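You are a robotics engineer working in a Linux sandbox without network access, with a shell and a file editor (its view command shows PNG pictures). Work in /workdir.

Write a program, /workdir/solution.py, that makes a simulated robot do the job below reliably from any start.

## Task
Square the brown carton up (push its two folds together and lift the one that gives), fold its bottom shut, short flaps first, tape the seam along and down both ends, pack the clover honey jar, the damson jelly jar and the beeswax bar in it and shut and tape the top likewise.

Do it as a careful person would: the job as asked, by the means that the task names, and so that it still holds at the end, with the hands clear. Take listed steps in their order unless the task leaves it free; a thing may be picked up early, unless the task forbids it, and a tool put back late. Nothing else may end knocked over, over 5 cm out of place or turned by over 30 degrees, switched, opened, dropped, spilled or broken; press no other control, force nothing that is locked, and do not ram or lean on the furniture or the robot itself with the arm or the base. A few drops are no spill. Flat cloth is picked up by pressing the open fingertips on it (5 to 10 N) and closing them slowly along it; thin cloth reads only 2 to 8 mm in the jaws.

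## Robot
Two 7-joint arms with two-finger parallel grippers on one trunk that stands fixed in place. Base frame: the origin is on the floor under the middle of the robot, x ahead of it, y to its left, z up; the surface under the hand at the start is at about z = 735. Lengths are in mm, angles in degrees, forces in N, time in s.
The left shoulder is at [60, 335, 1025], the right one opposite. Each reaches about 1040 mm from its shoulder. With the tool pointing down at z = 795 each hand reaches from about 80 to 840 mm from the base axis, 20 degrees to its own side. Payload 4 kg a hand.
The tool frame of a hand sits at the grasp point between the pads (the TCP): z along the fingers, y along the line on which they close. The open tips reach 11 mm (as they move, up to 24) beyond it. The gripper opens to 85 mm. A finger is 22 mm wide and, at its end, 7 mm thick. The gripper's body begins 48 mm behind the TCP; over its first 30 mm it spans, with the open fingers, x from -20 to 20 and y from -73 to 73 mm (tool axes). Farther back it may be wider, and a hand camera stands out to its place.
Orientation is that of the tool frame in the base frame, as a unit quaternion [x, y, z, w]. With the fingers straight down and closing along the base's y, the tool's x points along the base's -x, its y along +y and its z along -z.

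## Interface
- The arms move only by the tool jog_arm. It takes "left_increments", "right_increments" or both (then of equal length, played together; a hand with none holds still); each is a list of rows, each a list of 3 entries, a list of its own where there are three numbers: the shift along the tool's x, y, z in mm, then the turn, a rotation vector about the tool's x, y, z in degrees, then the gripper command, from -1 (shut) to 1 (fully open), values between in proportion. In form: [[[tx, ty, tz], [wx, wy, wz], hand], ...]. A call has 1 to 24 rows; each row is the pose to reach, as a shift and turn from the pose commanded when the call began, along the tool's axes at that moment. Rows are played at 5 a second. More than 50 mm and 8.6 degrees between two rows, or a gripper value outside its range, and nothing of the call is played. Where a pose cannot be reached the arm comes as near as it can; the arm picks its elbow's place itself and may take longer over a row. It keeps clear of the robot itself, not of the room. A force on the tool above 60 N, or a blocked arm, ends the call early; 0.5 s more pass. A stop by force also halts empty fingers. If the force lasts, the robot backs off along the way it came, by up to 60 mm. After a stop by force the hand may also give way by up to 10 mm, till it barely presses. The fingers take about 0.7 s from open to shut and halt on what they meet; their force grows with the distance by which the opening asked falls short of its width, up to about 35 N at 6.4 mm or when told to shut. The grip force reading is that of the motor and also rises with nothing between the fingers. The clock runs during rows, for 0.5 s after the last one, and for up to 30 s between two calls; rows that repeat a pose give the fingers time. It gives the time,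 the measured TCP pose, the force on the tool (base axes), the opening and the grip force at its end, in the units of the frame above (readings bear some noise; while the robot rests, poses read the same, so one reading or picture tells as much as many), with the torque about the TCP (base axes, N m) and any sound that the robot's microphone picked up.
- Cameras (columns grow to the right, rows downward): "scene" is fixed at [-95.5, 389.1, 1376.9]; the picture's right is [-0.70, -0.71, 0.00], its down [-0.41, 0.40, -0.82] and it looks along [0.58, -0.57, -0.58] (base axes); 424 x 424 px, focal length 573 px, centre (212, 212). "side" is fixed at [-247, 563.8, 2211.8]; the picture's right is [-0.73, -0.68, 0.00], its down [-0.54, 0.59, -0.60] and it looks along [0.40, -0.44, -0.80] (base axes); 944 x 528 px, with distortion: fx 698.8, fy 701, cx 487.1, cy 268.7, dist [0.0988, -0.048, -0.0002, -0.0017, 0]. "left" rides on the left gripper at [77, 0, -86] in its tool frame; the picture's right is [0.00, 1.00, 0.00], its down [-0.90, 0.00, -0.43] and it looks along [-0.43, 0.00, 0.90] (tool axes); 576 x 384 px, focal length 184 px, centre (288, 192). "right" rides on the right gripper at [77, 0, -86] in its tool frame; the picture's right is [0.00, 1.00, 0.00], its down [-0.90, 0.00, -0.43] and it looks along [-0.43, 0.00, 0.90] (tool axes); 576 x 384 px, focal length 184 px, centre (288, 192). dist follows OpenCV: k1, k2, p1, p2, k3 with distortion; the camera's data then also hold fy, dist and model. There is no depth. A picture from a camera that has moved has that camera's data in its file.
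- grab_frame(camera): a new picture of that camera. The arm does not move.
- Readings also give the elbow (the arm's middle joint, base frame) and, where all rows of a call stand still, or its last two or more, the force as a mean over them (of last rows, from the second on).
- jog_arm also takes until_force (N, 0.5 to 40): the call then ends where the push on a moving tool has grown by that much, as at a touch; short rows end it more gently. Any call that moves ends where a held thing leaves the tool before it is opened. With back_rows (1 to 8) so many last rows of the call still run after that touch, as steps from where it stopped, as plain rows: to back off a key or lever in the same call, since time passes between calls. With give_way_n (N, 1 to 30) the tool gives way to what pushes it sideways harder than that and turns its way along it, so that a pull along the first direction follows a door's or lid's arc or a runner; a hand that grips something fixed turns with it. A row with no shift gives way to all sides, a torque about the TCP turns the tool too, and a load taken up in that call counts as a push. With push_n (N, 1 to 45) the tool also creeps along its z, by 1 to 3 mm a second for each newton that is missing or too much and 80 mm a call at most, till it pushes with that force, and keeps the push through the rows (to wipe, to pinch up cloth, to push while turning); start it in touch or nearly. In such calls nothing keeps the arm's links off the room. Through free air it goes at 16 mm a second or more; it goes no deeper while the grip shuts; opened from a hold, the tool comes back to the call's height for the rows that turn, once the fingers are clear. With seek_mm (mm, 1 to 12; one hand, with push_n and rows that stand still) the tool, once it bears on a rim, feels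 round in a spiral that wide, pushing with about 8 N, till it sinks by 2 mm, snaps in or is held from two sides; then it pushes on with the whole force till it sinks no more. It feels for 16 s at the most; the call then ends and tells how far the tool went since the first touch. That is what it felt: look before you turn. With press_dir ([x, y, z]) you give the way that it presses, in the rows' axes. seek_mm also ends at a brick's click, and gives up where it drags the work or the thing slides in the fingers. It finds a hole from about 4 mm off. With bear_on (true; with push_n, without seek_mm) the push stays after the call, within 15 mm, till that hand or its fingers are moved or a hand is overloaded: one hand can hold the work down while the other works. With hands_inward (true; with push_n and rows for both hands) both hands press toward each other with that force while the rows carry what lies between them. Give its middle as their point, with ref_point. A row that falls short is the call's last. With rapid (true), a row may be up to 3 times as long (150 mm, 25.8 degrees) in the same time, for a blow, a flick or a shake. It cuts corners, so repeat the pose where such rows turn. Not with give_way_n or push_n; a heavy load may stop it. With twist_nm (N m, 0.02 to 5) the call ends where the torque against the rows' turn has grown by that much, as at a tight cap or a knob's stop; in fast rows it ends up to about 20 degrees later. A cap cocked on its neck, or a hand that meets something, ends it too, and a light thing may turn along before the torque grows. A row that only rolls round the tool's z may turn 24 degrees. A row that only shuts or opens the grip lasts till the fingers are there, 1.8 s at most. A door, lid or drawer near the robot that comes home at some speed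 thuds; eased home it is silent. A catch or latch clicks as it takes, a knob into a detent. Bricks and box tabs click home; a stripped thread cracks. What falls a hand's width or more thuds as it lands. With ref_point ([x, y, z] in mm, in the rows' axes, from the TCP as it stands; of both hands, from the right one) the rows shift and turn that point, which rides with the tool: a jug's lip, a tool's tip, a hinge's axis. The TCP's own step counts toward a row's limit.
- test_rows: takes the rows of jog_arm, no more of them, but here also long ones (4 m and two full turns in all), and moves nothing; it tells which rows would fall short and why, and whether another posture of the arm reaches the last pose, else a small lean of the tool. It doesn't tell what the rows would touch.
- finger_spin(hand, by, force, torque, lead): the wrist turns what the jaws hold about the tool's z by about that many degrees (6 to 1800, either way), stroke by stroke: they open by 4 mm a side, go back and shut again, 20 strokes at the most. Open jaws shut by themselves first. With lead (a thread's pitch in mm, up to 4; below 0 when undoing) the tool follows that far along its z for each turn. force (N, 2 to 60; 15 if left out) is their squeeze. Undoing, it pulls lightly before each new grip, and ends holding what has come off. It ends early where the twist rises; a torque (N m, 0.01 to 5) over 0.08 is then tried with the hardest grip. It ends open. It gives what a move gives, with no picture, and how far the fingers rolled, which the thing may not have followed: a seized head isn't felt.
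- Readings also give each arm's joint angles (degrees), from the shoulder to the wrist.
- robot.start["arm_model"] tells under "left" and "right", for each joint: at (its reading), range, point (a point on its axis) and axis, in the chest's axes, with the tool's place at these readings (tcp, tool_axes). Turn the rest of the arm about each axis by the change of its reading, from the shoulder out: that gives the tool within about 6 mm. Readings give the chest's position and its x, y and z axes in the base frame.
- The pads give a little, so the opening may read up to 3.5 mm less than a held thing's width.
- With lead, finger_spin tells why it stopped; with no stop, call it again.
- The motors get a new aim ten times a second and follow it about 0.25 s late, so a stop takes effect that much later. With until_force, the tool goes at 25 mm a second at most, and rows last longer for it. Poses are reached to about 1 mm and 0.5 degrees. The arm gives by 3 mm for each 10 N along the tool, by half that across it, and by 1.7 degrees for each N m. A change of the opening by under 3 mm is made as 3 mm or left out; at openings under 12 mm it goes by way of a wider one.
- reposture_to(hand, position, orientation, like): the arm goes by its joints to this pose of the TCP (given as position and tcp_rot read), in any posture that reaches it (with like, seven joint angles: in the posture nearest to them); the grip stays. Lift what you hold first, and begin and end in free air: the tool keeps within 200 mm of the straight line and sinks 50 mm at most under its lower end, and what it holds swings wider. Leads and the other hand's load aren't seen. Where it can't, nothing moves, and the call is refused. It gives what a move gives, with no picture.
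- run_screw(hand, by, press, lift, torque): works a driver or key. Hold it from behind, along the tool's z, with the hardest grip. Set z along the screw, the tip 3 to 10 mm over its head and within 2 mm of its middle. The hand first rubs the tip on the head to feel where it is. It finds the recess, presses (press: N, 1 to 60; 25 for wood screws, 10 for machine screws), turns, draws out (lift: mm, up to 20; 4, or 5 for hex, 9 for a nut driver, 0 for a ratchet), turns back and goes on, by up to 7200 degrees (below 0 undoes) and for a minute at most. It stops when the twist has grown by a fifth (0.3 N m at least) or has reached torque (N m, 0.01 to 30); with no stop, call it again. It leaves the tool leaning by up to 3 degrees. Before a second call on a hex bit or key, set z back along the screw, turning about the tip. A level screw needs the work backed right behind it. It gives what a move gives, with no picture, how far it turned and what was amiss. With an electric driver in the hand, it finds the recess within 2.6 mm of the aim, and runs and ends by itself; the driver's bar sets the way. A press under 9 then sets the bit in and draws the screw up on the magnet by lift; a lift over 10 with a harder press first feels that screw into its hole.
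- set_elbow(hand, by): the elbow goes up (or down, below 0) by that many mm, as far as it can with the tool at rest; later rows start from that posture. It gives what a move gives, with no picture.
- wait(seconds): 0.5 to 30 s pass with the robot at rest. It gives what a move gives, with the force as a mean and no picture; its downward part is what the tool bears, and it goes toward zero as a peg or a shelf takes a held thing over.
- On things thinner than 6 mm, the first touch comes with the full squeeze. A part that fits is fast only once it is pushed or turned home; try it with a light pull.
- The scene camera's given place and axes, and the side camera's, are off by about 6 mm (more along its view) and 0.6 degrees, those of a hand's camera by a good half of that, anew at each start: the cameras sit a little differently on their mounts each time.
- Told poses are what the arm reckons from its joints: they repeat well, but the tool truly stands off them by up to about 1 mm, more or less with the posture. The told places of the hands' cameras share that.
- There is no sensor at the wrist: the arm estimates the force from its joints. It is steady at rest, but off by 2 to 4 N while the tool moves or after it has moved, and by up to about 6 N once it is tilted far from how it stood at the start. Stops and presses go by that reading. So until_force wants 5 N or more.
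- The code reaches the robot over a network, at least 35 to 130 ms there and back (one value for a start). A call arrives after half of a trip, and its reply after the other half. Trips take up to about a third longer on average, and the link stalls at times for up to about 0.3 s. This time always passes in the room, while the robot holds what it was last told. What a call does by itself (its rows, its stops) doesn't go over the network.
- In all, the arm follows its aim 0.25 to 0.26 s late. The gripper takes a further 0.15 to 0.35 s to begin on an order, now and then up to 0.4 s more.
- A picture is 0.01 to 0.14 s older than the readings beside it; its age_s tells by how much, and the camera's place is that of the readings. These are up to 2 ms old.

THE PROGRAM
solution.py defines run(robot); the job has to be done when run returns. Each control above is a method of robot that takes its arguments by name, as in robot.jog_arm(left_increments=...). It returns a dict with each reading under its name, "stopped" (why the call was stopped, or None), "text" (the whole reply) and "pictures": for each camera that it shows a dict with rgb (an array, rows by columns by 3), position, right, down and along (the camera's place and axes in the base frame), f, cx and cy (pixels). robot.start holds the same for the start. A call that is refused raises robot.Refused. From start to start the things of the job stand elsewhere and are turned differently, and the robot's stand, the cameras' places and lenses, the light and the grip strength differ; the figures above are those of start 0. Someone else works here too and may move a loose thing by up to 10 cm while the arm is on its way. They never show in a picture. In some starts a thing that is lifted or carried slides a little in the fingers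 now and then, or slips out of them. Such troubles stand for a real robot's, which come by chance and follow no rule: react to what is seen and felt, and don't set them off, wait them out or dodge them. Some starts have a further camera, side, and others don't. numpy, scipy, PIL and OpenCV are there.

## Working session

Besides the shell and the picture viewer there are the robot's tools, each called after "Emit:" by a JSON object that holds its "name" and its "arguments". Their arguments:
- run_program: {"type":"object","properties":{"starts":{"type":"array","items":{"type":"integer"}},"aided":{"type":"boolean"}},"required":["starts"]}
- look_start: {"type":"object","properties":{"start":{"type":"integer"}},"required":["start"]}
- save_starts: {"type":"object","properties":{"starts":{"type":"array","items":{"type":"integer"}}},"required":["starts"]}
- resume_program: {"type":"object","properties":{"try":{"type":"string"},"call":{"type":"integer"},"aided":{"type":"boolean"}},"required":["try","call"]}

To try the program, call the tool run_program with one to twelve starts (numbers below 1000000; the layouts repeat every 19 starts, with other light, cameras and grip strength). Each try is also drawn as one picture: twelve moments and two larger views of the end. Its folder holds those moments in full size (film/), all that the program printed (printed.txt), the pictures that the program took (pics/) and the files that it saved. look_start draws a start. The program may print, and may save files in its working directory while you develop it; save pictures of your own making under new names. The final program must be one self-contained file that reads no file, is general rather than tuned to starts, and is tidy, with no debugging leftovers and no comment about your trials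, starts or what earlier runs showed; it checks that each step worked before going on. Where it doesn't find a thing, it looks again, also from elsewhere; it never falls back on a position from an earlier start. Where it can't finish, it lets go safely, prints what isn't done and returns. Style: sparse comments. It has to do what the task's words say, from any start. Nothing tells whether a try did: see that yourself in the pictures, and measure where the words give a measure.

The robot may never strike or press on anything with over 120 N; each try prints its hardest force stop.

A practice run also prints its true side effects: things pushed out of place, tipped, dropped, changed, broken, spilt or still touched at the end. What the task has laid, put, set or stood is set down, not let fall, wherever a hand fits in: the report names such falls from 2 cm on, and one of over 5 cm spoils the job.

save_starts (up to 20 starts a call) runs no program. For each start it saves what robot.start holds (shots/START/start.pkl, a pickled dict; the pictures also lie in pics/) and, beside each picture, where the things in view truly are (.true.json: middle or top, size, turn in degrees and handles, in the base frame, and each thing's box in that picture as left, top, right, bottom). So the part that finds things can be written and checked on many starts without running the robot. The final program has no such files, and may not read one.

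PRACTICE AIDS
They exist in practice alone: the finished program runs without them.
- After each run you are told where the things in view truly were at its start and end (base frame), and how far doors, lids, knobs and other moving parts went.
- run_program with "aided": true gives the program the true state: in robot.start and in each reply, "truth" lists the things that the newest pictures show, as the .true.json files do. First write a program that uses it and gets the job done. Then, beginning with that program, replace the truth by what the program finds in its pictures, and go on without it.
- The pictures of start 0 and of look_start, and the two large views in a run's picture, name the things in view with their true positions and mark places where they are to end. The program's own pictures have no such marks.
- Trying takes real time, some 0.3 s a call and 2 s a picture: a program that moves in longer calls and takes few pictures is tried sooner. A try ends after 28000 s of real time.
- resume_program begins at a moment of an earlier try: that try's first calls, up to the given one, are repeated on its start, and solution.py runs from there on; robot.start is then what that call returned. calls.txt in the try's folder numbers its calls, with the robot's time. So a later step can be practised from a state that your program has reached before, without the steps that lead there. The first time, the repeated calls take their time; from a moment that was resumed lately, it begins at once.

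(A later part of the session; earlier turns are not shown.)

Emit:
{"name": "run_program", "arguments": {"starts": [27,28,29,30,31,32,33,34,35,36,37,38], "aided": true}}

```text
start 27: the program ran to its end; ended at 994 s after 477 calls; force stops 0; side effects: none; picture: runs/058_start27/film.png
truly, at the start (base frame, mm): clover honey jar middle [443.0, 163.0, 768.0], turned -12.0 degrees; brown carton inside top [302.0, -38.0, 813.0], turned -76.0 degrees; damson jelly jar middle [595.0, -20.0, 768.0], turned -171.0 degrees; beeswax bar middle [561.0, 97.0, 747.0], turned 168.0 degrees; brown carton back top flap middle [468.0, -151.0, 746.0], turned to 0.0 degrees (shut 90.0, open 0.0); brown carton back wall middle [382.0, -172.0, 746.0], turned to 178.0 degrees (shut 90.0, open 0.0); carton leaflet middle [748.0, -127.0, 868.0], turned -92.0 degrees; brown carton front top flap middle [431.0, -5.0, 737.0], turned to 0.0 degrees (shut 90.0, open 0.0); brown carton back bottom flap middle [295.0, -194.0, 746.0], turned to 0.0 degrees (shut 90.0, open 0.0); brown carton left top flap middle [419.0, 28.0, 743.0], turned to 0.0 degrees (shut 90.0, open 0.0); brown carton left wall middle [337.0, 7.0, 743.0], turned to 2.0 degrees (shut 90.0, open 0.0); brown carton front bottom flap middle [259.0, -48.0, 737.0], turned to 0.0 degrees (shut 90.0, open 0.0); brown carton left bottom flap middle [254.0, -13.0, 743.0], turned to 0.0 degrees (shut 90.0, open 0.0); red tape gun middle [568.0, -547.0, 764.0], turned 5.0 degrees
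truly, at the end (base frame, mm): brown carton middle [513.0, -175.0, 787.0], turned -67.0 degrees; clover honey jar middle [414.0, -137.0, 775.0], turned -4.0 degrees; brown carton inside top [442.0, -205.0, 743.0], turned -67.0 degrees; damson jelly jar middle [473.0, -278.0, 775.0], turned -163.0 degrees; beeswax bar middle [443.0, -206.0, 754.0], turned 113.0 degrees; brown carton right top flap middle [471.0, -276.0, 834.0], turned to 90.0 degrees (shut 90.0, open 0.0); brown carton right wall middle [487.0, -311.0, 787.0], turned to 87.5 degrees (shut 90.0, open 0.0); red tape gun middle [568.0, -546.0, 764.0], turned 5.0 degrees; brown carton back top flap middle [409.0, -225.0, 838.0], turned to 90.3 degrees (shut 90.0, open 0.0); brown carton left top flap middle [417.0, -139.0, 834.0], turned to 90.0 degrees (shut 90.0, open 0.0); brown carton front top flap middle [478.0, -190.0, 838.0], turned to 90.3 degrees (shut 90.0, open 0.0); brown carton left wall middle [400.0, -105.0, 787.0], turned to 87.5 degrees (shut 90.0, open 0.0); brown carton back wall middle [374.0, -240.0, 787.0], turned to 92.5 degrees (shut 90.0, open 0.0); brown carton back bottom flap middle [409.0, -225.0, 737.0], turned to 90.0 degrees (shut 90.0, open 0.0); brown carton left bottom flap middle [417.0, -139.0, 740.0], turned to 89.7 degrees (shut 90.0, open 0.0); brown carton front bottom flap middle [478.0, -190.0, 737.0], turned to 90.0 degrees (shut 90.0, open 0.0)
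truly, parts that move: brown carton back top flap turns from 90 (shut) to 0 (open) degrees: 0 at the start, -0.2 to 90.3 on the way, 90.3 at the end; brown carton back wall turns from 90 (shut) to 0 (open) degrees: 178 at the start, 47.9 to 178 on the way, 92.5 at the end; brown carton front top flap turns from 90 (shut) to 0 (open) degrees: 0 at the start, 0 to 90.9 on the way, 90.3 at the end; brown carton back bottom flap turns from 90 (shut) to 0 (open) degrees: 0 at the start, 0 to 90.5 on the way, 90 at the end; brown carton left top flap turns from 90 (shut) to 0 (open) degrees: 0 at the start, 0 to 111.3 on the way, 90 at the end; brown carton left wall turns from 90 (shut) to 0 (open) degrees: 2 at the start, 2 to 132.1 on the way, 87.5 at the end; brown carton front bottom flap turns from 90 (shut) to 0 (open) degrees: 0 at the start, 0 to 90.5 on the way, 90 at the end; brown carton left bottom flap turns from 90 (shut) to 0 (open) degrees: 0 at the start, -0.3 to 149.4 on the way, 89.7 at the end
Trouble at "tape the top": stopped in row 11 (right hand): the held thing left the tool; the commanded pose is now the measured one
Done.
real 1625

start 28: the program ran to its end; ended at 474 s after 281 calls; force stops 0; side effects: none; picture: runs/058_start28/film.png
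truly, at the start (base frame, mm): brown carton middle [388.0, -250.0, 737.0], turned -56.0 degrees; clover honey jar middle [478.0, -9.0, 768.0], turned 118.0 degrees; brown carton inside top [352.0, -276.0, 813.0], turned -56.0 degrees; damson jelly jar middle [334.0, -8.0, 768.0], turned 57.0 degrees; beeswax bar middle [634.0, 49.0, 747.0], turned -162.0 degrees; brown carton left top flap middle [439.0, -173.0, 743.0], turned to 0.0 degrees (shut 90.0, open 0.0); brown carton back wall middle [473.0, -374.0, 746.0], turned to 178.0 degrees (shut 90.0, open 0.0); brown carton back bottom flap middle [400.0, -424.0, 746.0], turned to 0.0 degrees (shut 90.0, open 0.0); brown carton right bottom flap middle [423.0, -451.0, 739.0], turned to -0.0 degrees (shut 90.0, open 0.0); brown carton left wall middle [369.0, -221.0, 743.0], turned to 2.0 degrees (shut 90.0, open 0.0); brown carton front top flap middle [462.0, -200.0, 737.0], turned to 0.0 degrees (shut 90.0, open 0.0); brown carton back top flap middle [547.0, -324.0, 746.0], turned to 0.0 degrees (shut 90.0, open 0.0); red tape gun middle [472.0, -614.0, 764.0], turned -11.0 degrees; brown carton left bottom flap middle [299.0, -270.0, 743.0], turned to 0.0 degrees (shut 90.0, open 0.0); brown carton front bottom flap middle [315.0, -301.0, 737.0], turned to 0.0 degrees (shut 90.0, open 0.0); carton leaflet middle [784.0, -342.0, 868.0], turned -91.0 degrees
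truly, at the end (base frame, mm): brown carton middle [412.0, -108.0, 737.0], turned -69.0 degrees; clover honey jar middle [540.0, 234.0, 768.0], turned 118.0 degrees; brown carton inside top [370.0, -124.0, 813.0], turned -69.0 degrees; damson jelly jar middle [460.0, 134.0, 768.0], turned 57.0 degrees; beeswax bar middle [620.0, 115.0, 747.0], turned -162.0 degrees; brown carton left top flap middle [473.0, -30.0, 786.0], turned to -0.0 degrees (shut 90.0, open 0.0); brown carton back bottom flap middle [371.0, -251.0, 831.0], turned to -0.4 degrees (shut 90.0, open 0.0); red tape gun middle [472.0, -614.0, 764.0], turned -11.0 degrees; brown carton right bottom flap middle [392.0, -298.0, 783.0], turned to 1.1 degrees (shut 90.0, open 0.0); brown carton back wall middle [454.0, -220.0, 831.0], turned to 142.8 degrees (shut 90.0, open 0.0); brown carton left wall middle [394.0, -60.0, 786.0], turned to 37.2 degrees (shut 90.0, open 0.0); brown carton right wall middle [472.0, -268.0, 783.0], turned to 37.2 degrees (shut 90.0, open 0.0); brown carton back top flap middle [537.0, -189.0, 831.0], turned to 0.0 degrees (shut 90.0, open 0.0); brown carton right top flap middle [552.0, -238.0, 782.0], turned to -0.1 degrees (shut 90.0, open 0.0); brown carton front top flap middle [495.0, -77.0, 738.0], turned to 1.2 degrees (shut 90.0, open 0.0); brown carton left bottom flap middle [314.0, -90.0, 786.0], turned to 0.0 degrees (shut 90.0, open 0.0)
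truly, parts that move: brown carton left top flap turns from 90 (shut) to 0 (open) degrees: 0 at the start, 0 to 0 on the way, -0 at the end; brown carton back wall turns from 90 (shut) to 0 (open) degrees: 178 at the start, 87.5 to 178 on the way, 142.8 at the end; brown carton back bottom flap turns from 90 (shut) to 0 (open) degrees: 0 at the start, -0.4 to 0 on the way, -0.4 at the end; brown carton right bottom flap turns from 90 (shut) to 0 (open) degrees: -0 at the start, -0 to 1.1 on the way, 1.1 at the end; brown carton left wall turns from 90 (shut) to 0 (open) degrees: 2 at the start, 2 to 92.5 on the way, 37.2 at the end; brown carton front top flap turns from 90 (shut) to 0 (open) degrees: 0 at the start, 0 to 1.4 on the way, 1.2 at the end; brown carton back top flap turns from 90 (shut) to 0 (open) degrees: 0 at the start, 0 to 0 on the way, 0 at the end; brown carton left bottom flap turns from 90 (shut) to 0 (open) degrees: 0 at the start, 0 to 0 on the way, 0 at the end
Trouble at "open the carton": the carton does not stand
Trouble at "open the carton": the flat carton was not found
Trouble at "open the carton": the left hand is out of reach
Not done: open the carton, square it up, fold the bottom, tape the bottom, turn the carton upright, pack the clover honey jar, pack the damson jelly jar, pack the beeswax bar, fold the top, tape the top
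real 599

start 29: the program ran to its end; ended at 951 s after 446 calls; force stops 0; side effects: none; picture: runs/058_start29/film.png
truly, at the start (base frame, mm): brown carton middle [417.0, -99.0, 737.0], turned -63.0 degrees; clover honey jar middle [469.0, 111.0, 768.0], turned 164.0 degrees; brown carton inside top [378.0, -119.0, 813.0], turned -63.0 degrees; damson jelly jar middle [293.0, 125.0, 768.0], turned 174.0 degrees; beeswax bar middle [527.0, 251.0, 747.0], turned 30.0 degrees; brown carton back wall middle [485.0, -232.0, 746.0], turned to 178.0 degrees (shut 90.0, open 0.0); brown carton back top flap middle [565.0, -192.0, 746.0], turned to 0.0 degrees (shut 90.0, open 0.0); brown carton right wall middle [502.0, -264.0, 739.0], turned to 2.0 degrees (shut 90.0, open 0.0); brown carton right top flap middle [577.0, -225.0, 739.0], turned to -0.0 degrees (shut 90.0, open 0.0); brown carton back bottom flap middle [406.0, -273.0, 746.0], turned to 0.0 degrees (shut 90.0, open 0.0); brown carton right bottom flap middle [426.0, -302.0, 739.0], turned to -0.0 degrees (shut 90.0, open 0.0); brown carton front top flap middle [496.0, -59.0, 737.0], turned to 0.0 degrees (shut 90.0, open 0.0); brown carton left wall middle [401.0, -68.0, 743.0], turned to 2.0 degrees (shut 90.0, open 0.0); brown carton left top flap middle [477.0, -29.0, 743.0], turned to 0.0 degrees (shut 90.0, open 0.0); carton leaflet middle [759.0, -151.0, 868.0], turned -90.0 degrees; brown carton front bottom flap middle [338.0, -139.0, 737.0], turned to 0.0 degrees (shut 90.0, open 0.0)
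truly, at the end (base frame, mm): brown carton middle [514.0, -173.0, 787.0], turned -66.0 degrees; clover honey jar middle [414.0, -135.0, 775.0], turned 173.0 degrees; brown carton inside top [444.0, -204.0, 743.0], turned -66.0 degrees; damson jelly jar middle [476.0, -276.0, 775.0], turned -177.0 degrees; beeswax bar middle [445.0, -207.0, 754.0], turned 114.0 degrees; brown carton right top flap middle [474.0, -275.0, 834.0], turned to 90.0 degrees (shut 90.0, open 0.0); red tape gun middle [510.0, -469.0, 764.0], turned 3.0 degrees; brown carton right wall middle [491.0, -309.0, 787.0], turned to 87.8 degrees (shut 90.0, open 0.0); brown carton back top flap middle [411.0, -225.0, 838.0], turned to 90.3 degrees (shut 90.0, open 0.0); brown carton left top flap middle [417.0, -139.0, 834.0], turned to 90.0 degrees (shut 90.0, open 0.0); brown carton front top flap middle [479.0, -188.0, 838.0], turned to 90.3 degrees (shut 90.0, open 0.0); brown carton left wall middle [400.0, -104.0, 787.0], turned to 87.8 degrees (shut 90.0, open 0.0); brown carton back wall middle [376.0, -240.0, 787.0], turned to 92.2 degrees (shut 90.0, open 0.0); brown carton right bottom flap middle [474.0, -275.0, 740.0], turned to 89.7 degrees (shut 90.0, open 0.0); brown carton back bottom flap middle [411.0, -225.0, 737.0], turned to 90.0 degrees (shut 90.0, open 0.0); brown carton left bottom flap middle [417.0, -139.0, 740.0], turned to 89.7 degrees (shut 90.0, open 0.0)
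truly, parts that move: brown carton back wall turns from 90 (shut) to 0 (open) degrees: 178 at the start, 46.2 to 178 on the way, 92.2 at the end; brown carton back top flap turns from 90 (shut) to 0 (open) degrees: 0 at the start, 0 to 90.3 on the way, 90.3 at the end; brown carton right wall turns from 90 (shut) to 0 (open) degrees: 2 at the start, 2 to 133.8 on the way, 87.8 at the end; brown carton right top flap turns from 90 (shut) to 0 (open) degrees: -0 at the start, -0 to 110.8 on the way, 90 at the end; brown carton back bottom flap turns from 90 (shut) to 0 (open) degrees: 0 at the start, 0 to 90.4 on the way, 90 at the end; brown carton right bottom flap turns from 90 (shut) to 0 (open) degrees: -0 at the start, -0 to 148.8 on the way, 89.7 at the end; brown carton front top flap turns from 90 (shut) to 0 (open) degrees: 0 at the start, -0.1 to 90.9 on the way, 90.3 at the end; brown carton left wall turns from 90 (shut) to 0 (open) degrees: 2 at the start, 2 to 133.8 on the way, 87.8 at the end
Done.
real 1590

start 30: the program ran to its end; ended at 1069 s after 509 calls; force stops 0; side effects: none; picture: runs/058_start30/film.png
truly, at the start (base frame, mm): brown carton middle [480.0, -205.0, 737.0], turned -90.0 degrees; clover honey jar middle [343.0, 15.0, 768.0], turned 177.0 degrees; brown carton inside top [435.0, -205.0, 813.0], turned -90.0 degrees; damson jelly jar middle [483.0, 87.0, 768.0], turned 68.0 degrees; beeswax bar middle [649.0, 0.0, 747.0], turned 41.0 degrees; brown carton back wall middle [480.0, -355.0, 746.0], turned to 178.0 degrees (shut 90.0, open 0.0); brown carton back bottom flap middle [391.0, -355.0, 746.0], turned to 0.0 degrees (shut 90.0, open 0.0); brown carton left wall middle [480.0, -170.0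, 743.0], turned to 2.0 degrees (shut 90.0, open 0.0); brown carton back top flap middle [569.0, -355.0, 746.0], turned to 0.0 degrees (shut 90.0, open 0.0); brown carton front bottom flap middle [391.0, -205.0, 737.0], turned to 0.0 degrees (shut 90.0, open 0.0); brown carton right wall middle [480.0, -390.0, 739.0], turned to 2.0 degrees (shut 90.0, open 0.0); brown carton left bottom flap middle [395.0, -170.0, 743.0], turned to 0.0 degrees (shut 90.0, open 0.0); brown carton front top flap middle [569.0, -205.0, 737.0], turned to 0.0 degrees (shut 90.0, open 0.0); brown carton right bottom flap middle [395.0, -390.0, 739.0], turned to -0.0 degrees (shut 90.0, open 0.0); brown carton left top flap middle [565.0, -170.0, 743.0], turned to 0.0 degrees (shut 90.0, open 0.0); brown carton right top flap middle [565.0, -390.0, 739.0], turned to -0.0 degrees (shut 90.0, open 0.0)
truly, at the end (base frame, mm): brown carton middle [515.0, -174.0, 787.0], turned -66.0 degrees; clover honey jar middle [413.0, -133.0, 775.0], turned -177.0 degrees; brown carton inside top [445.0, -205.0, 743.0], turned -66.0 degrees; damson jelly jar middle [476.0, -273.0, 775.0], turned 76.0 degrees; beeswax bar middle [445.0, -206.0, 754.0], turned -66.0 degrees; brown carton right top flap middle [475.0, -275.0, 834.0], turned to 90.0 degrees (shut 90.0, open 0.0); brown carton right wall middle [491.0, -309.0, 787.0], turned to 88.2 degrees (shut 90.0, open 0.0); brown carton back top flap middle [412.0, -224.0, 838.0], turned to 90.3 degrees (shut 90.0, open 0.0); brown carton left top flap middle [417.0, -139.0, 834.0], turned to 90.0 degrees (shut 90.0, open 0.0); brown carton front top flap middle [480.0, -189.0, 838.0], turned to 90.3 degrees (shut 90.0, open 0.0); brown carton left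 wall middle [401.0, -104.0, 787.0], turned to 88.2 degrees (shut 90.0, open 0.0); brown carton back wall middle [377.0, -240.0, 787.0], turned to 91.8 degrees (shut 90.0, open 0.0); red tape gun middle [550.0, -692.0, 764.0], turned -40.0 degrees; brown carton back bottom flap middle [412.0, -224.0, 737.0], turned to 90.0 degrees (shut 90.0, open 0.0); brown carton left bottom flap middle [417.0, -139.0, 740.0], turned to 89.7 degrees (shut 90.0, open 0.0); brown carton front bottom flap middle [480.0, -189.0, 737.0], turned to 90.0 degrees (shut 90.0, open 0.0)
truly, parts that move: brown carton back wall turns from 90 (shut) to 0 (open) degrees: 178 at the start, 46.1 to 178 on the way, 91.8 at the end; brown carton back bottom flap turns from 90 (shut) to 0 (open) degrees: 0 at the start, 0 to 90.3 on the way, 90 at the end; brown carton left wall turns from 90 (shut) to 0 (open) degrees: 2 at the start, 2 to 133.9 on the way, 88.2 at the end; brown carton back top flap turns from 90 (shut) to 0 (open) degrees: 0 at the start, -0.1 to 90.3 on the way, 90.3 at the end; brown carton front bottom flap turns from 90 (shut) to 0 (open) degrees: 0 at the start, 0 to 90.3 on the way, 90 at the end; brown carton right wall turns from 90 (shut) to 0 (open) degrees: 2 at the start, 2 to 133.9 on the way, 88.2 at the end; brown carton left bottom flap turns from 90 (shut) to 0 (open) degrees: 0 at the start, 0 to 149 on the way, 89.7 at the end; brown carton front top flap turns from 90 (shut) to 0 (open) degrees: 0 at the start, 0 to 91.1 on the way, 90.3 at the end
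Trouble at "tape the bottom": stopped in row 9 (right hand): the held thing left the tool; the commanded pose is now the measured one
Trouble at "tape the top": stopped in row 6 (right hand): the held thing left the tool; the commanded pose is now the measured one
Done.
real 1681

start 31: the program ran to its end; ended at 942 s after 431 calls; force stops 0; side effects: none; picture: runs/058_start31/film.png
truly, at the start (base frame, mm): brown carton middle [343.0, -1.0, 737.0], turned -69.0 degrees; clover honey jar middle [313.0, 308.0, 768.0], turned 173.0 degrees; brown carton inside top [302.0, -17.0, 813.0], turned -69.0 degrees; damson jelly jar middle [415.0, 241.0, 768.0], turned -74.0 degrees; beeswax bar middle [520.0, 132.0, 747.0], turned 82.0 degrees; carton leaflet middle [684.0, -97.0, 868.0], turned -92.0 degrees; brown carton back top flap middle [480.0, -109.0, 746.0], turned to 0.0 degrees (shut 90.0, open 0.0); brown carton right top flap middle [489.0, -143.0, 739.0], turned to -0.0 degrees (shut 90.0, open 0.0); brown carton back wall middle [397.0, -141.0, 746.0], turned to 178.0 degrees (shut 90.0, open 0.0); brown carton right wall middle [410.0, -173.0, 739.0], turned to 2.0 degrees (shut 90.0, open 0.0); brown carton front top flap middle [426.0, 31.0, 737.0], turned to 0.0 degrees (shut 90.0, open 0.0); brown carton back bottom flap middle [314.0, -172.0, 746.0], turned to 0.0 degrees (shut 90.0, open 0.0); brown carton right bottom flap middle [331.0, -204.0, 739.0], turned to -0.0 degrees (shut 90.0, open 0.0); brown carton left top flap middle [410.0, 63.0, 743.0], turned to 0.0 degrees (shut 90.0, open 0.0); brown carton left wall middle [331.0, 32.0, 743.0], turned to 2.0 degrees (shut 90.0, open 0.0); red tape gun middle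 [508.0, -447.0, 764.0], turned 24.0 degrees
truly, at the end (base frame, mm): brown carton middle [505.0, -177.0, 787.0], turned -67.0 degrees; clover honey jar middle [406.0, -138.0, 775.0], turned 180.0 degrees; brown carton inside top [434.0, -207.0, 743.0], turned -67.0 degrees; damson jelly jar middle [465.0, -281.0, 775.0], turned -66.0 degrees; beeswax bar middle [436.0, -210.0, 754.0], turned 112.0 degrees; brown carton right top flap middle [463.0, -278.0, 834.0], turned to 90.0 degrees (shut 90.0, open 0.0); red tape gun middle [508.0, -447.0, 764.0], turned 25.0 degrees; brown carton right wall middle [479.0, -313.0, 787.0], turned to 87.5 degrees (shut 90.0, open 0.0); brown carton back top flap middle [401.0, -227.0, 838.0], turned to 90.3 degrees (shut 90.0, open 0.0); brown carton front top flap middle [470.0, -192.0, 838.0], turned to 90.3 degrees (shut 90.0, open 0.0); brown carton left top flap middle [408.0, -141.0, 834.0], turned to 90.0 degrees (shut 90.0, open 0.0); brown carton left wall middle [392.0, -107.0, 787.0], turned to 87.5 degrees (shut 90.0, open 0.0); brown carton back wall middle [366.0, -242.0, 787.0], turned to 92.5 degrees (shut 90.0, open 0.0); brown carton right bottom flap middle [463.0, -278.0, 740.0], turned to 89.7 degrees (shut 90.0, open 0.0); carton leaflet middle [684.0, -97.0, 868.0], turned -92.0 degrees; brown carton back bottom flap middle [401.0, -227.0, 737.0], turned to 90.0 degrees (shut 90.0, open 0.0)
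truly, parts that move: brown carton back top flap turns from 90 (shut) to 0 (open) degrees: 0 at the start, 0 to 90.3 on the way, 90.3 at the end; brown carton right top flap turns from 90 (shut) to 0 (open) degrees: -0 at the start, -0 to 111 on the way, 90 at the end; brown carton back wall turns from 90 (shut) to 0 (open) degrees: 178 at the start, 47.3 to 178 on the way, 92.5 at the end; brown carton right wall turns from 90 (shut) to 0 (open) degrees: 2 at the start, 2 to 132.7 on the way, 87.5 at the end; brown carton front top flap turns from 90 (shut) to 0 (open) degrees: 0 at the start, -0.2 to 90.9 on the way, 90.3 at the end; brown carton back bottom flap turns from 90 (shut) to 0 (open) degrees: 0 at the start, 0 to 90.3 on the way, 90 at the end; brown carton right bottom flap turns from 90 (shut) to 0 (open) degrees: -0 at the start, -0.3 to 148.8 on the way, 89.7 at the end; brown carton left top flap turns from 90 (shut) to 0 (open) degrees: 0 at the start, 0 to 111.3 on the way, 90 at the end
Done.
real 1519

start 32: the program ran to its end; ended at 994 s after 467 calls; force stops 0; side effects: none; picture: runs/058_start32/film.png
truly, at the start (base frame, mm): clover honey jar middle [563.0, 66.0, 768.0], turned -37.0 degrees; brown carton inside top [432.0, -106.0, 813.0], turned -116.0 degrees; damson jelly jar middle [414.0, 99.0, 768.0], turned 169.0 degrees; beeswax bar middle [667.0, 196.0, 747.0], turned -54.0 degrees; brown carton back top flap middle [486.0, -300.0, 746.0], turned to 0.0 degrees (shut 90.0, open 0.0); brown carton back wall middle [406.0, -261.0, 746.0], turned to 178.0 degrees (shut 90.0, open 0.0); brown carton right top flap middle [467.0, -330.0, 739.0], turned to -0.0 degrees (shut 90.0, open 0.0);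 brown carton right wall middle [391.0, -293.0, 739.0], turned to 2.0 degrees (shut 90.0, open 0.0); brown carton front top flap middle [552.0, -165.0, 737.0], turned to 0.0 degrees (shut 90.0, open 0.0); brown carton left top flap middle [564.0, -132.0, 743.0], turned to 0.0 degrees (shut 90.0, open 0.0); brown carton back bottom flap middle [326.0, -222.0, 746.0], turned to 0.0 degrees (shut 90.0, open 0.0); brown carton left wall middle [487.0, -94.0, 743.0], turned to 2.0 degrees (shut 90.0, open 0.0); brown carton right bottom flap middle [314.0, -255.0, 739.0], turned to -0.0 degrees (shut 90.0, open 0.0); brown carton front bottom flap middle [392.0, -87.0, 737.0], turned to 0.0 degrees (shut 90.0, open 0.0); brown carton left bottom flap middle [411.0, -57.0, 743.0], turned to 0.0 degrees (shut 90.0, open 0.0); carton leaflet middle [746.0, -117.0, 868.0], turned -82.0 degrees
truly, at the end (base frame, mm): brown carton middle [514.0, -174.0, 787.0], turned -67.0 degrees; clover honey jar middle [412.0, -137.0, 775.0], turned 47.0 degrees; brown carton inside top [443.0, -204.0, 743.0], turned -67.0 degrees; damson jelly jar middle [473.0, -278.0, 775.0], turned 178.0 degrees; beeswax bar middle [443.0, -208.0, 754.0], turned -67.0 degrees; brown carton right top flap middle [472.0, -276.0, 834.0], turned to 90.0 degrees (shut 90.0, open 0.0); brown carton right wall middle [488.0, -310.0, 787.0], turned to 87.5 degrees (shut 90.0, open 0.0); red tape gun middle [531.0, -539.0, 764.0], turned -14.0 degrees; brown carton back top flap middle [410.0, -225.0, 838.0], turned to 90.3 degrees (shut 90.0, open 0.0); brown carton left top flap middle [417.0, -139.0, 834.0], turned to 90.0 degrees (shut 90.0, open 0.0); brown carton front top flap middle [479.0, -189.0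, 838.0], turned to 90.3 degrees (shut 90.0, open 0.0); brown carton left wall middle [400.0, -105.0, 787.0], turned to 87.5 degrees (shut 90.0, open 0.0); brown carton back wall middle [375.0, -240.0, 787.0], turned to 92.5 degrees (shut 90.0, open 0.0); brown carton right bottom flap middle [472.0, -276.0, 740.0], turned to 89.7 degrees (shut 90.0, open 0.0); brown carton back bottom flap middle [410.0, -225.0, 737.0], turned to 90.0 degrees (shut 90.0, open 0.0); brown carton left bottom flap middle [417.0, -139.0, 740.0], turned to 89.7 degrees (shut 90.0, open 0.0)
truly, parts that move: brown carton back top flap turns from 90 (shut) to 0 (open) degrees: 0 at the start, 0 to 90.3 on the way, 90.3 at the end; brown carton back wall turns from 90 (shut) to 0 (open) degrees: 178 at the start, 46.7 to 178 on the way, 92.5 at the end; brown carton right top flap turns from 90 (shut) to 0 (open) degrees: -0 at the start, -0 to 110.7 on the way, 90 at the end; brown carton right wall turns from 90 (shut) to 0 (open) degrees: 2 at the start, 2 to 133.3 on the way, 87.5 at the end; brown carton front top flap turns from 90 (shut) to 0 (open) degrees: 0 at the start, 0 to 90.9 on the way, 90.3 at the end; brown carton left top flap turns from 90 (shut) to 0 (open) degrees: 0 at the start, 0 to 111.3 on the way, 90 at the end; brown carton back bottom flap turns from 90 (shut) to 0 (open) degrees: 0 at the start, 0 to 90.3 on the way, 90 at the end; brown carton left wall turns from 90 (shut) to 0 (open) degrees: 2 at the start, 2 to 133.3 on the way, 87.5 at the end
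Done.
real 1614

start 33: the program ran to its end; ended at 460 s after 231 calls; force stops 0; side effects: none; picture: runs/058_start33/film.png
truly, at the start (base frame, mm): brown carton middle [323.0, -162.0, 737.0], turned -17.0 degrees; clover honey jar middle [436.0, 174.0, 768.0], turned -170.0 degrees; brown carton inside top [310.0, -205.0, 813.0], turned -17.0 degrees; damson jelly jar middle [426.0, 15.0, 768.0], turned -87.0 degrees; beeswax bar middle [337.0, 189.0, 747.0], turned 137.0 degrees; brown carton back bottom flap middle [441.0, -290.0, 746.0], turned to 0.0 degrees (shut 90.0, open 0.0); brown carton back wall middle [466.0, -205.0, 746.0], turned to 178.0 degrees (shut 90.0, open 0.0); brown carton right wall middle [500.0, -215.0, 739.0], turned to 2.0 degrees (shut 90.0, open 0.0); brown carton back top flap middle [492.0, -120.0, 746.0], turned to 0.0 degrees (shut 90.0, open 0.0); brown carton right top flap middle [524.0, -133.0, 739.0], turned to -0.0 degrees (shut 90.0, open 0.0); brown carton front bottom flap middle [297.0, -247.0, 737.0], turned to 0.0 degrees (shut 90.0, open 0.0); carton leaflet middle [723.0, -143.0, 868.0], turned -97.0 degrees; brown carton left bottom flap middle [265.0, -233.0, 743.0], turned to 0.0 degrees (shut 90.0, open 0.0); brown carton front top flap middle [348.0, -77.0, 737.0], turned to 0.0 degrees (shut 90.0, open 0.0); brown carton left top flap middle [313.0, -71.0, 743.0], turned to 0.0 degrees (shut 90.0, open 0.0); brown carton left wall middle [289.0, -152.0, 743.0], turned to 2.0 degrees (shut 90.0, open 0.0)
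truly, at the end (base frame, mm): brown carton middle [376.0, -234.0, 861.0], turned -63.0 degrees; clover honey jar middle [436.0, 174.0, 768.0], turned -170.0 degrees; brown carton inside top [444.0, -198.0, 906.0], turned -63.0 degrees; damson jelly jar middle [560.0, 115.0, 768.0], turned -87.0 degrees; beeswax bar middle [399.0, 296.0, 747.0], turned 137.0 degrees; brown carton right bottom flap middle [481.0, -266.0, 909.0], turned to 89.5 degrees (shut 90.0, open 0.0); brown carton right wall middle [497.0, -300.0, 861.0], turned to 87.4 degrees (shut 90.0, open 0.0); brown carton front bottom flap middle [403.0, -220.0, 935.0], turned to 53.2 degrees (shut 90.0, open 0.0); brown carton left bottom flap middle [410.0, -136.0, 908.0], turned to 90.2 degrees (shut 90.0, open 0.0); brown carton back bottom flap middle [488.0, -183.0, 935.0], turned to 53.2 degrees (shut 90.0, open 0.0); brown carton left wall middle [394.0, -102.0, 861.0], turned to 87.4 degrees (shut 90.0, open 0.0); brown carton right top flap middle [496.0, -298.0, 777.0], turned to 3.7 degrees (shut 90.0, open 0.0); brown carton back wall middle [515.0, -169.0, 861.0], turned to 92.6 degrees (shut 90.0, open 0.0); red tape gun middle [725.0, -532.0, 784.0], turned 163.0 degrees; brown carton left top flap middle [394.0, -102.0, 777.0], turned to 0.0 degrees (shut 90.0, open 0.0); brown carton front top flap middle [377.0, -233.0, 773.0], turned to 0.7 degrees (shut 90.0, open 0.0)
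truly, parts that move: brown carton back bottom flap turns from 90 (shut) to 0 (open) degrees: 0 at the start, 0 to 90.3 on the way, 53.2 at the end; brown carton back wall turns from 90 (shut) to 0 (open) degrees: 178 at the start, 46.8 to 178 on the way, 92.6 at the end; brown carton right wall turns from 90 (shut) to 0 (open) degrees: 2 at the start, 2 to 133.2 on the way, 87.4 at the end; brown carton back top flap turns from 90 (shut) to 0 (open) degrees: 0 at the start, -1.2 to 0.5 on the way, 0.5 at the end; brown carton right top flap turns from 90 (shut) to 0 (open) degrees: -0 at the start, -0 to 3.7 on the way, 3.7 at the end; brown carton front bottom flap turns from 90 (shut) to 0 (open) degrees: 0 at the start, 0 to 90.3 on the way, 53.2 at the end; brown carton left bottom flap turns from 90 (shut) to 0 (open) degrees: 0 at the start, 0 to 149.2 on the way, 90.2 at the end; brown carton front top flap turns from 90 (shut) to 0 (open) degrees: 0 at the start, 0 to 1.3 on the way, 0.7 at the end
Trouble at "tape the bottom": stopped in row 17 (right hand): the held thing left the tool; the commanded pose is now the measured one
Trouble at "tape the bottom": the tape gun was not found
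Trouble at "tape the bottom": the tape gun was not found
Not done: tape the bottom, turn the carton upright, pack the clover honey jar, pack the damson jelly jar, pack the beeswax bar, fold the top, tape the top
real 662

start 34: the program ran to its end; ended at 1056 s after 509 calls; force stops 0; side effects: none; picture: runs/058_start34/film.png
truly, at the start (base frame, mm): brown carton middle [428.0, -140.0, 737.0], turned -111.0 degrees; clover honey jar middle [437.0, 108.0, 768.0], turned 63.0 degrees; brown carton inside top [387.0, -124.0, 813.0], turned -111.0 degrees; damson jelly jar middle [444.0, 205.0, 768.0], turned -12.0 degrees; beeswax bar middle [323.0, 106.0, 747.0], turned -31.0 degrees; brown carton back top flap middle [456.0, -312.0, 746.0], turned to 0.0 degrees (shut 90.0, open 0.0); brown carton right top flap middle [440.0, -343.0, 739.0], turned to -0.0 degrees (shut 90.0, open 0.0); brown carton back wall middle [374.0, -279.0, 746.0], turned to 178.0 degrees (shut 90.0, open 0.0); brown carton front top flap middle [511.0, -172.0, 737.0], turned to 0.0 degrees (shut 90.0, open 0.0); brown carton right wall middle [361.0, -312.0, 739.0], turned to 2.0 degrees (shut 90.0, open 0.0); brown carton left top flap middle [520.0, -138.0, 743.0], turned to 0.0 degrees (shut 90.0, open 0.0); brown carton left wall middle [441.0, -107.0, 743.0], turned to 2.0 degrees (shut 90.0, open 0.0); brown carton back bottom flap middle [291.0, -247.0, 746.0], turned to 0.0 degrees (shut 90.0, open 0.0); carton leaflet middle [701.0, -67.0, 868.0], turned -85.0 degrees; brown carton right bottom flap middle [282.0, -281.0, 739.0], turned to -0.0 degrees (shut 90.0, open 0.0); red tape gun middle [451.0, -561.0, 764.0], turned 21.0 degrees
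truly, at the end (base frame, mm): brown carton middle [514.0, -174.0, 787.0], turned -67.0 degrees; clover honey jar middle [413.0, -136.0, 775.0], turned 101.0 degrees; brown carton inside top [444.0, -204.0, 743.0], turned -67.0 degrees; damson jelly jar middle [475.0, -280.0, 775.0], turned -3.0 degrees; beeswax bar middle [444.0, -208.0, 754.0], turned -67.0 degrees; brown carton right top flap middle [473.0, -275.0, 834.0], turned to 90.0 degrees (shut 90.0, open 0.0); red tape gun middle [452.0, -561.0, 764.0], turned 21.0 degrees; brown carton right wall middle [489.0, -310.0, 787.0], turned to 87.5 degrees (shut 90.0, open 0.0); brown carton back top flap middle [411.0, -225.0, 838.0], turned to 90.3 degrees (shut 90.0, open 0.0); brown carton left top flap middle [417.0, -138.0, 834.0], turned to 90.0 degrees (shut 90.0, open 0.0); brown carton front top flap middle [479.0, -189.0, 838.0], turned to 90.3 degrees (shut 90.0, open 0.0); brown carton left wall middle [401.0, -104.0, 787.0], turned to 87.5 degrees (shut 90.0, open 0.0); brown carton back wall middle [376.0, -240.0, 787.0], turned to 92.5 degrees (shut 90.0, open 0.0); carton leaflet middle [701.0, -67.0, 868.0], turned -85.0 degrees; brown carton back bottom flap middle [411.0, -225.0, 737.0], turned to 90.0 degrees (shut 90.0, open 0.0); brown carton left bottom flap middle [417.0, -138.0, 740.0], turned to 89.7 degrees (shut 90.0, open 0.0)
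truly, parts that move: brown carton back top flap turns from 90 (shut) to 0 (open) degrees: 0 at the start, -0.4 to 90.3 on the way, 90.3 at the end; brown carton right top flap turns from 90 (shut) to 0 (open) degrees: -0 at the start, -0 to 111.2 on the way, 90 at the end; brown carton back wall turns from 90 (shut) to 0 (open) degrees: 178 at the start, 47.4 to 178 on the way, 92.5 at the end; brown carton front top flap turns from 90 (shut) to 0 (open) degrees: 0 at the start, 0 to 90.9 on the way, 90.3 at the end; brown carton right wall turns from 90 (shut) to 0 (open) degrees: 2 at the start, 2 to 132.6 on the way, 87.5 at the end; brown carton left top flap turns from 90 (shut) to 0 (open) degrees: 0 at the start, 0 to 111.4 on the way, 90 at the end; brown carton left wall turns from 90 (shut) to 0 (open) degrees: 2 at the start, 2 to 132.6 on the way, 87.5 at the end; brown carton back bottom flap turns from 90 (shut) to 0 (open) degrees: 0 at the start, 0 to 90.3 on the way, 90 at the end
Trouble at "pack the beeswax bar": stopped in row 5 (left hand): the held thing left the tool; the commanded pose is now the measured one
Trouble at "pack the beeswax bar": stopped in row 4 (left hand): the held thing left the tool; the commanded pose is now the measured one
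Done.
real 1684

start 35: the program ran to its end; ended at 1004 s after 477 calls; force stops 0; side effects: none; picture: runs/058_start35/film.png
truly, at the start (base frame, mm): brown carton middle [478.0, -238.0, 737.0], turned -126.0 degrees; clover honey jar middle [325.0, 24.0, 768.0], turned 59.0 degrees; brown carton inside top [441.0, -212.0, 813.0], turned -126.0 degrees; damson jelly jar middle [532.0, 102.0, 768.0], turned 0.0 degrees; beeswax bar middle [440.0, -16.0, 747.0], turned -23.0 degrees; brown carton back top flap middle [462.0, -412.0, 746.0], turned to 0.0 degrees (shut 90.0, open 0.0); brown carton right top flap middle [438.0, -438.0, 739.0], turned to -0.0 degrees (shut 90.0, open 0.0); red tape gun middle [464.0, -550.0, 764.0], turned 22.0 degrees; brown carton back wall middle [390.0, -360.0, 746.0], turned to 178.0 degrees (shut 90.0, open 0.0); brown carton right wall middle [369.0, -388.0, 739.0], turned to 2.0 degrees (shut 90.0, open 0.0); brown carton front top flap middle [550.0, -290.0, 737.0], turned to 0.0 degrees (shut 90.0, open 0.0); brown carton back bottom flap middle [318.0, -308.0, 746.0], turned to 0.0 degrees (shut 90.0, open 0.0); brown carton left top flap middle [567.0, -259.0, 743.0], turned to 0.0 degrees (shut 90.0, open 0.0); brown carton right bottom flap middle [300.0, -338.0, 739.0], turned to -0.0 degrees (shut 90.0, open 0.0); brown carton left wall middle [498.0, -210.0, 743.0], turned to 2.0 degrees (shut 90.0, open 0.0); brown carton front bottom flap middle [406.0, -186.0, 737.0], turned to 0.0 degrees (shut 90.0, open 0.0)
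truly, at the end (base frame, mm): brown carton middle [512.0, -176.0, 787.0], turned -67.0 degrees; clover honey jar middle [413.0, -137.0, 775.0], turned 68.0 degrees; brown carton inside top [441.0, -206.0, 743.0], turned -67.0 degrees; beeswax bar middle [444.0, -209.0, 754.0], turned -67.0 degrees; brown carton right top flap middle [469.0, -277.0, 834.0], turned to 90.0 degrees (shut 90.0, open 0.0); red tape gun middle [465.0, -550.0, 764.0], turned 22.0 degrees; brown carton right wall middle [486.0, -312.0, 787.0], turned to 87.5 degrees (shut 90.0, open 0.0); brown carton back top flap middle [408.0, -226.0, 838.0], turned to 90.2 degrees (shut 90.0, open 0.0); brown carton left top flap middle [415.0, -140.0, 834.0], turned to 90.0 degrees (shut 90.0, open 0.0); brown carton front top flap middle [476.0, -191.0, 838.0], turned to 90.3 degrees (shut 90.0, open 0.0); brown carton left wall middle [398.0, -106.0, 787.0], turned to 87.5 degrees (shut 90.0, open 0.0); brown carton back wall middle [373.0, -241.0, 787.0], turned to 92.5 degrees (shut 90.0, open 0.0); brown carton right bottom flap middle [469.0, -277.0, 740.0], turned to 89.7 degrees (shut 90.0, open 0.0); brown carton back bottom flap middle [408.0, -226.0, 737.0], turned to 90.0 degrees (shut 90.0, open 0.0); brown carton left bottom flap middle [415.0, -140.0, 740.0], turned to 89.7 degrees (shut 90.0, open 0.0); brown carton front bottom flap middle [476.0, -191.0, 737.0], turned to 90.0 degrees (shut 90.0, open 0.0)
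truly, parts that move: brown carton back top flap turns from 90 (shut) to 0 (open) degrees: 0 at the start, -0.5 to 90.3 on the way, 90.2 at the end; brown carton right top flap turns from 90 (shut) to 0 (open) degrees: -0 at the start, -0 to 111.5 on the way, 90 at the end; brown carton back wall turns from 90 (shut) to 0 (open) degrees: 178 at the start, 47.4 to 178 on the way, 92.5 at the end; brown carton right wall turns from 90 (shut) to 0 (open) degrees: 2 at the start, 2 to 132.6 on the way, 87.5 at the end; brown carton front top flap turns from 90 (shut) to 0 (open) degrees: 0 at the start, 0 to 90.9 on the way, 90.3 at the end; brown carton back bottom flap turns from 90 (shut) to 0 (open) degrees: 0 at the start, 0 to 90.3 on the way, 90 at the end; brown carton left top flap turns from 90 (shut) to 0 (open) degrees: 0 at the start, 0 to 111 on the way, 90 at the end; brown carton right bottom flap turns from 90 (shut) to 0 (open) degrees: -0 at the start, -0 to 147.5 on the way, 89.7 at the end
Done.
real 1559

start 36: the program ran to its end; ended at 940 s after 426 calls; force stops 0; side effects: none; picture: runs/058_start36/film.png
truly, at the start (base frame, mm): brown carton middle [612.0, -71.0, 737.0], turned -95.0 degrees; clover honey jar middle [412.0, 215.0, 768.0], turned -101.0 degrees; brown carton inside top [568.0, -67.0, 813.0], turned -95.0 degrees; damson jelly jar middle [498.0, 113.0, 768.0], turned 60.0 degrees; beeswax bar middle [643.0, 248.0, 747.0], turned 86.0 degrees; brown carton back bottom flap middle [510.0, -212.0, 746.0], turned to 0.0 degrees (shut 90.0, open 0.0); brown carton left bottom flap middle [531.0, -28.0, 743.0], turned to 0.0 degrees (shut 90.0, open 0.0); brown carton right bottom flap middle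 [511.0, -247.0, 739.0], turned to -0.0 degrees (shut 90.0, open 0.0); brown carton front bottom flap middle [524.0, -63.0, 737.0], turned to 0.0 degrees (shut 90.0, open 0.0); brown carton back wall middle [599.0, -220.0, 746.0], turned to 178.0 degrees (shut 90.0, open 0.0); brown carton left wall middle [615.0, -36.0, 743.0], turned to 2.0 degrees (shut 90.0, open 0.0); brown carton right wall middle [596.0, -255.0, 739.0], turned to 2.0 degrees (shut 90.0, open 0.0); brown carton left top flap middle [700.0, -43.0, 743.0], turned to 0.0 degrees (shut 90.0, open 0.0); brown carton back top flap middle [687.0, -228.0, 746.0], turned to 0.0 degrees (shut 90.0, open 0.0); red tape gun middle [541.0, -433.0, 764.0], turned 13.0 degrees; brown carton right top flap middle [680.0, -263.0, 739.0], turned to -0.0 degrees (shut 90.0, open 0.0)
truly, at the end (base frame, mm): brown carton middle [517.0, -177.0, 787.0], turned -67.0 degrees; clover honey jar middle [416.0, -141.0, 775.0], turned -92.0 degrees; brown carton inside top [447.0, -207.0, 743.0], turned -67.0 degrees; damson jelly jar middle [478.0, -280.0, 775.0], turned 68.0 degrees; beeswax bar middle [447.0, -210.0, 754.0], turned 114.0 degrees; brown carton right top flap middle [476.0, -278.0, 834.0], turned to 90.0 degrees (shut 90.0, open 0.0); red tape gun middle [541.0, -434.0, 764.0], turned 14.0 degrees; brown carton right wall middle [492.0, -312.0, 787.0], turned to 88.0 degrees (shut 90.0, open 0.0); brown carton back top flap middle [413.0, -227.0, 838.0], turned to 90.3 degrees (shut 90.0, open 0.0); brown carton front top flap middle [482.0, -192.0, 838.0], turned to 90.3 degrees (shut 90.0, open 0.0); brown carton left top flap middle [419.0, -142.0, 834.0], turned to 90.0 degrees (shut 90.0, open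 0.0); brown carton back wall middle [378.0, -242.0, 787.0], turned to 92.0 degrees (shut 90.0, open 0.0); brown carton left wall middle [403.0, -107.0, 787.0], turned to 88.0 degrees (shut 90.0, open 0.0); brown carton back bottom flap middle [413.0, -227.0, 737.0], turned to 90.0 degrees (shut 90.0, open 0.0); brown carton left bottom flap middle [419.0, -142.0, 740.0], turned to 89.7 degrees (shut 90.0, open 0.0); brown carton front bottom flap middle [482.0, -192.0, 737.0], turned to 90.0 degrees (shut 90.0, open 0.0)
truly, parts that move: brown carton back bottom flap turns from 90 (shut) to 0 (open) degrees: 0 at the start, 0 to 90.3 on the way, 90 at the end; brown carton left bottom flap turns from 90 (shut) to 0 (open) degrees: 0 at the start, 0 to 149.5 on the way, 89.7 at the end; brown carton right bottom flap turns from 90 (shut) to 0 (open) degrees: -0 at the start, -0 to 148.3 on the way, 89.7 at the end; brown carton front bottom flap turns from 90 (shut) to 0 (open) degrees: 0 at the start, 0 to 90.3 on the way, 90 at the end; brown carton back wall turns from 90 (shut) to 0 (open) degrees: 178 at the start, 46.2 to 178 on the way, 92 at the end; brown carton left wall turns from 90 (shut) to 0 (open) degrees: 2 at the start, 2 to 133.8 on the way, 88 at the end; brown carton right wall turns from 90 (shut) to 0 (open) degrees: 2 at the start, 2 to 133.8 on the way, 88 at the end; brown carton left top flap turns from 90 (shut) to 0 (open) degrees: 0 at the start, 0 to 110.9 on the way, 90 at the end
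Done.
real 1575

start 37: the program ran to its end; ended at 967 s after 444 calls; force stops 0; side effects: none; picture: runs/058_start37/film.png
truly, at the start (base frame, mm): brown carton middle [412.0, -56.0, 737.0], turned -63.0 degrees; clover honey jar middle [483.0, 136.0, 768.0], turned 15.0 degrees; brown carton inside top [372.0, -76.0, 813.0], turned -63.0 degrees; damson jelly jar middle [612.0, 239.0, 768.0], turned -117.0 degrees; beeswax bar middle [598.0, 31.0, 747.0], turned 172.0 degrees; brown carton back wall middle [479.0, -190.0, 746.0], turned to 178.0 degrees (shut 90.0, open 0.0); brown carton left top flap middle [472.0, 14.0, 743.0], turned to 0.0 degrees (shut 90.0, open 0.0); brown carton back bottom flap middle [400.0, -230.0, 746.0], turned to 0.0 degrees (shut 90.0, open 0.0); brown carton right wall middle [495.0, -221.0, 739.0], turned to 2.0 degrees (shut 90.0, open 0.0); brown carton right bottom flap middle [419.0, -259.0, 739.0], turned to -0.0 degrees (shut 90.0, open 0.0); brown carton back top flap middle [558.0, -150.0, 746.0], turned to 0.0 degrees (shut 90.0, open 0.0); brown carton front bottom flap middle [332.0, -96.0, 737.0], turned to 0.0 degrees (shut 90.0, open 0.0); brown carton front top flap middle [491.0, -16.0, 737.0], turned to 0.0 degrees (shut 90.0, open 0.0); brown carton left wall middle [396.0, -24.0, 743.0], turned to 2.0 degrees (shut 90.0, open 0.0); brown carton left bottom flap middle [320.0, -63.0, 743.0], turned to 0.0 degrees (shut 90.0, open 0.0); brown carton right top flap middle [571.0, -183.0, 739.0], turned to -0.0 degrees (shut 90.0, open 0.0)
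truly, at the end (base frame, mm): brown carton middle [515.0, -173.0, 787.0], turned -66.0 degrees; clover honey jar middle [414.0, -136.0, 775.0], turned 25.0 degrees; brown carton inside top [445.0, -204.0, 743.0], turned -66.0 degrees; damson jelly jar middle [479.0, -275.0, 775.0], turned -107.0 degrees; beeswax bar middle [447.0, -206.0, 754.0], turned 114.0 degrees; brown carton right top flap middle [475.0, -274.0, 834.0], turned to 90.0 degrees (shut 90.0, open 0.0); red tape gun middle [492.0, -424.0, 764.0], turned 27.0 degrees; brown carton right wall middle [492.0, -308.0, 787.0], turned to 88.6 degrees (shut 90.0, open 0.0); brown carton back top flap middle [411.0, -224.0, 838.0], turned to 90.3 degrees (shut 90.0, open 0.0); brown carton left top flap middle [416.0, -139.0, 834.0], turned to 90.0 degrees (shut 90.0, open 0.0); brown carton front top flap middle [480.0, -189.0, 838.0], turned to 90.3 degrees (shut 90.0, open 0.0); brown carton left wall middle [400.0, -104.0, 787.0], turned to 88.6 degrees (shut 90.0, open 0.0); brown carton back wall middle [377.0, -239.0, 787.0], turned to 91.4 degrees (shut 90.0, open 0.0); brown carton right bottom flap middle [475.0, -274.0, 740.0], turned to 89.7 degrees (shut 90.0, open 0.0); brown carton back bottom flap middle [411.0, -224.0, 737.0], turned to 90.0 degrees (shut 90.0, open 0.0); brown carton left bottom flap middle [416.0, -139.0, 740.0], turned to 89.7 degrees (shut 90.0, open 0.0)
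truly, parts that move: brown carton back wall turns from 90 (shut) to 0 (open) degrees: 178 at the start, 45.7 to 178 on the way, 91.4 at the end; brown carton left top flap turns from 90 (shut) to 0 (open) degrees: 0 at the start, 0 to 111.2 on the way, 90 at the end; brown carton back bottom flap turns from 90 (shut) to 0 (open) degrees: 0 at the start, 0 to 90.3 on the way, 90 at the end; brown carton right wall turns from 90 (shut) to 0 (open) degrees: 2 at the start, 2 to 134.3 on the way, 88.6 at the end; brown carton right bottom flap turns from 90 (shut) to 0 (open) degrees: -0 at the start, -0 to 149.4 on the way, 89.7 at the end; brown carton back top flap turns from 90 (shut) to 0 (open) degrees: 0 at the start, -0.5 to 90.3 on the way, 90.3 at the end; brown carton front bottom flap turns from 90 (shut) to 0 (open) degrees: 0 at the start, 0 to 90.3 on the way, 90 at the end; brown carton front top flap turns from 90 (shut) to 0 (open) degrees: 0 at the start, 0 to 91.2 on the way, 90.3 at the end
Done.
real 1581

start 38: the program ran to its end; ended at 1006 s after 465 calls; force stops 0; side effects: none; picture: runs/058_start38/film.png
truly, at the start (base frame, mm): brown carton middle [499.0, -106.0, 737.0], turned -100.0 degrees; clover honey jar middle [410.0, 66.0, 768.0], turned 76.0 degrees; brown carton inside top [455.0, -98.0, 813.0], turned -100.0 degrees; damson jelly jar middle [304.0, 23.0, 768.0], turned 44.0 degrees; beeswax bar middle [659.0, 30.0, 747.0], turned 131.0 degrees; brown carton back wall middle [473.0, -254.0, 746.0], turned to 178.0 degrees (shut 90.0, open 0.0); brown carton back bottom flap middle [385.0, -238.0, 746.0], turned to 0.0 degrees (shut 90.0, open 0.0); brown carton back top flap middle [560.0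, -269.0, 746.0], turned to 0.0 degrees (shut 90.0, open 0.0); carton leaflet middle [738.0, -299.0, 868.0], turned -90.0 degrees; brown carton left wall middle [505.0, -71.0, 743.0], turned to 2.0 degrees (shut 90.0, open 0.0); brown carton left bottom flap middle [421.0, -57.0, 743.0], turned to 0.0 degrees (shut 90.0, open 0.0); brown carton front bottom flap middle [411.0, -90.0, 737.0], turned to 0.0 degrees (shut 90.0, open 0.0); brown carton front top flap middle [586.0, -121.0, 737.0], turned to 0.0 degrees (shut 90.0, open 0.0); brown carton left top flap middle [589.0, -86.0, 743.0], turned to 0.0 degrees (shut 90.0, open 0.0); red tape gun middle [454.0, -591.0, 764.0], turned 2.0 degrees
truly, at the end (base frame, mm): brown carton middle [515.0, -175.0, 787.0], turned -67.0 degrees; clover honey jar middle [415.0, -138.0, 775.0], turned 84.0 degrees; brown carton inside top [444.0, -204.0, 743.0], turned -67.0 degrees; damson jelly jar middle [474.0, -278.0, 775.0], turned 96.0 degrees; beeswax bar middle [444.0, -209.0, 754.0], turned 113.0 degrees; brown carton right top flap middle [473.0, -276.0, 834.0], turned to 90.0 degrees (shut 90.0, open 0.0); brown carton right wall middle [489.0, -310.0, 787.0], turned to 87.5 degrees (shut 90.0, open 0.0); red tape gun middle [455.0, -592.0, 764.0], turned 2.0 degrees; brown carton back top flap middle [411.0, -225.0, 838.0], turned to 90.3 degrees (shut 90.0, open 0.0); brown carton left top flap middle [418.0, -139.0, 834.0], turned to 90.0 degrees (shut 90.0, open 0.0); brown carton front top flap middle [480.0, -189.0, 838.0], turned to 90.3 degrees (shut 90.0, open 0.0); brown carton left wall middle [402.0, -104.0, 787.0], turned to 87.5 degrees (shut 90.0, open 0.0); brown carton back wall middle [376.0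, -240.0, 787.0], turned to 92.5 degrees (shut 90.0, open 0.0); carton leaflet middle [738.0, -299.0, 868.0], turned -90.0 degrees; brown carton back bottom flap middle [411.0, -225.0, 737.0], turned to 90.0 degrees (shut 90.0, open 0.0); brown carton left bottom flap middle [418.0, -139.0, 740.0], turned to 89.7 degrees (shut 90.0, open 0.0)
truly, parts that move: brown carton back wall turns from 90 (shut) to 0 (open) degrees: 178 at the start, 47 to 178 on the way, 92.5 at the end; brown carton back bottom flap turns from 90 (shut) to 0 (open) degrees: 0 at the start, 0 to 90.3 on the way, 90 at the end; brown carton back top flap turns from 90 (shut) to 0 (open) degrees: 0 at the start, -0.3 to 90.3 on the way, 90.3 at the end; brown carton left wall turns from 90 (shut) to 0 (open) degrees: 2 at the start, 2 to 133 on the way, 87.5 at the end; brown carton left bottom flap turns from 90 (shut) to 0 (open) degrees: 0 at the start, -0.1 to 149.5 on the way, 89.7 at the end; brown carton front bottom flap turns from 90 (shut) to 0 (open) degrees: 0 at the start, 0 to 90.3 on the way, 90 at the end; brown carton front top flap turns from 90 (shut) to 0 (open) degrees: 0 at the start, 0 to 90.9 on the way, 90.3 at the end; brown carton left top flap turns from 90 (shut) to 0 (open) degrees: 0 at the start, 0 to 110.8 on the way, 90 at the end
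Done.
real 1635
```

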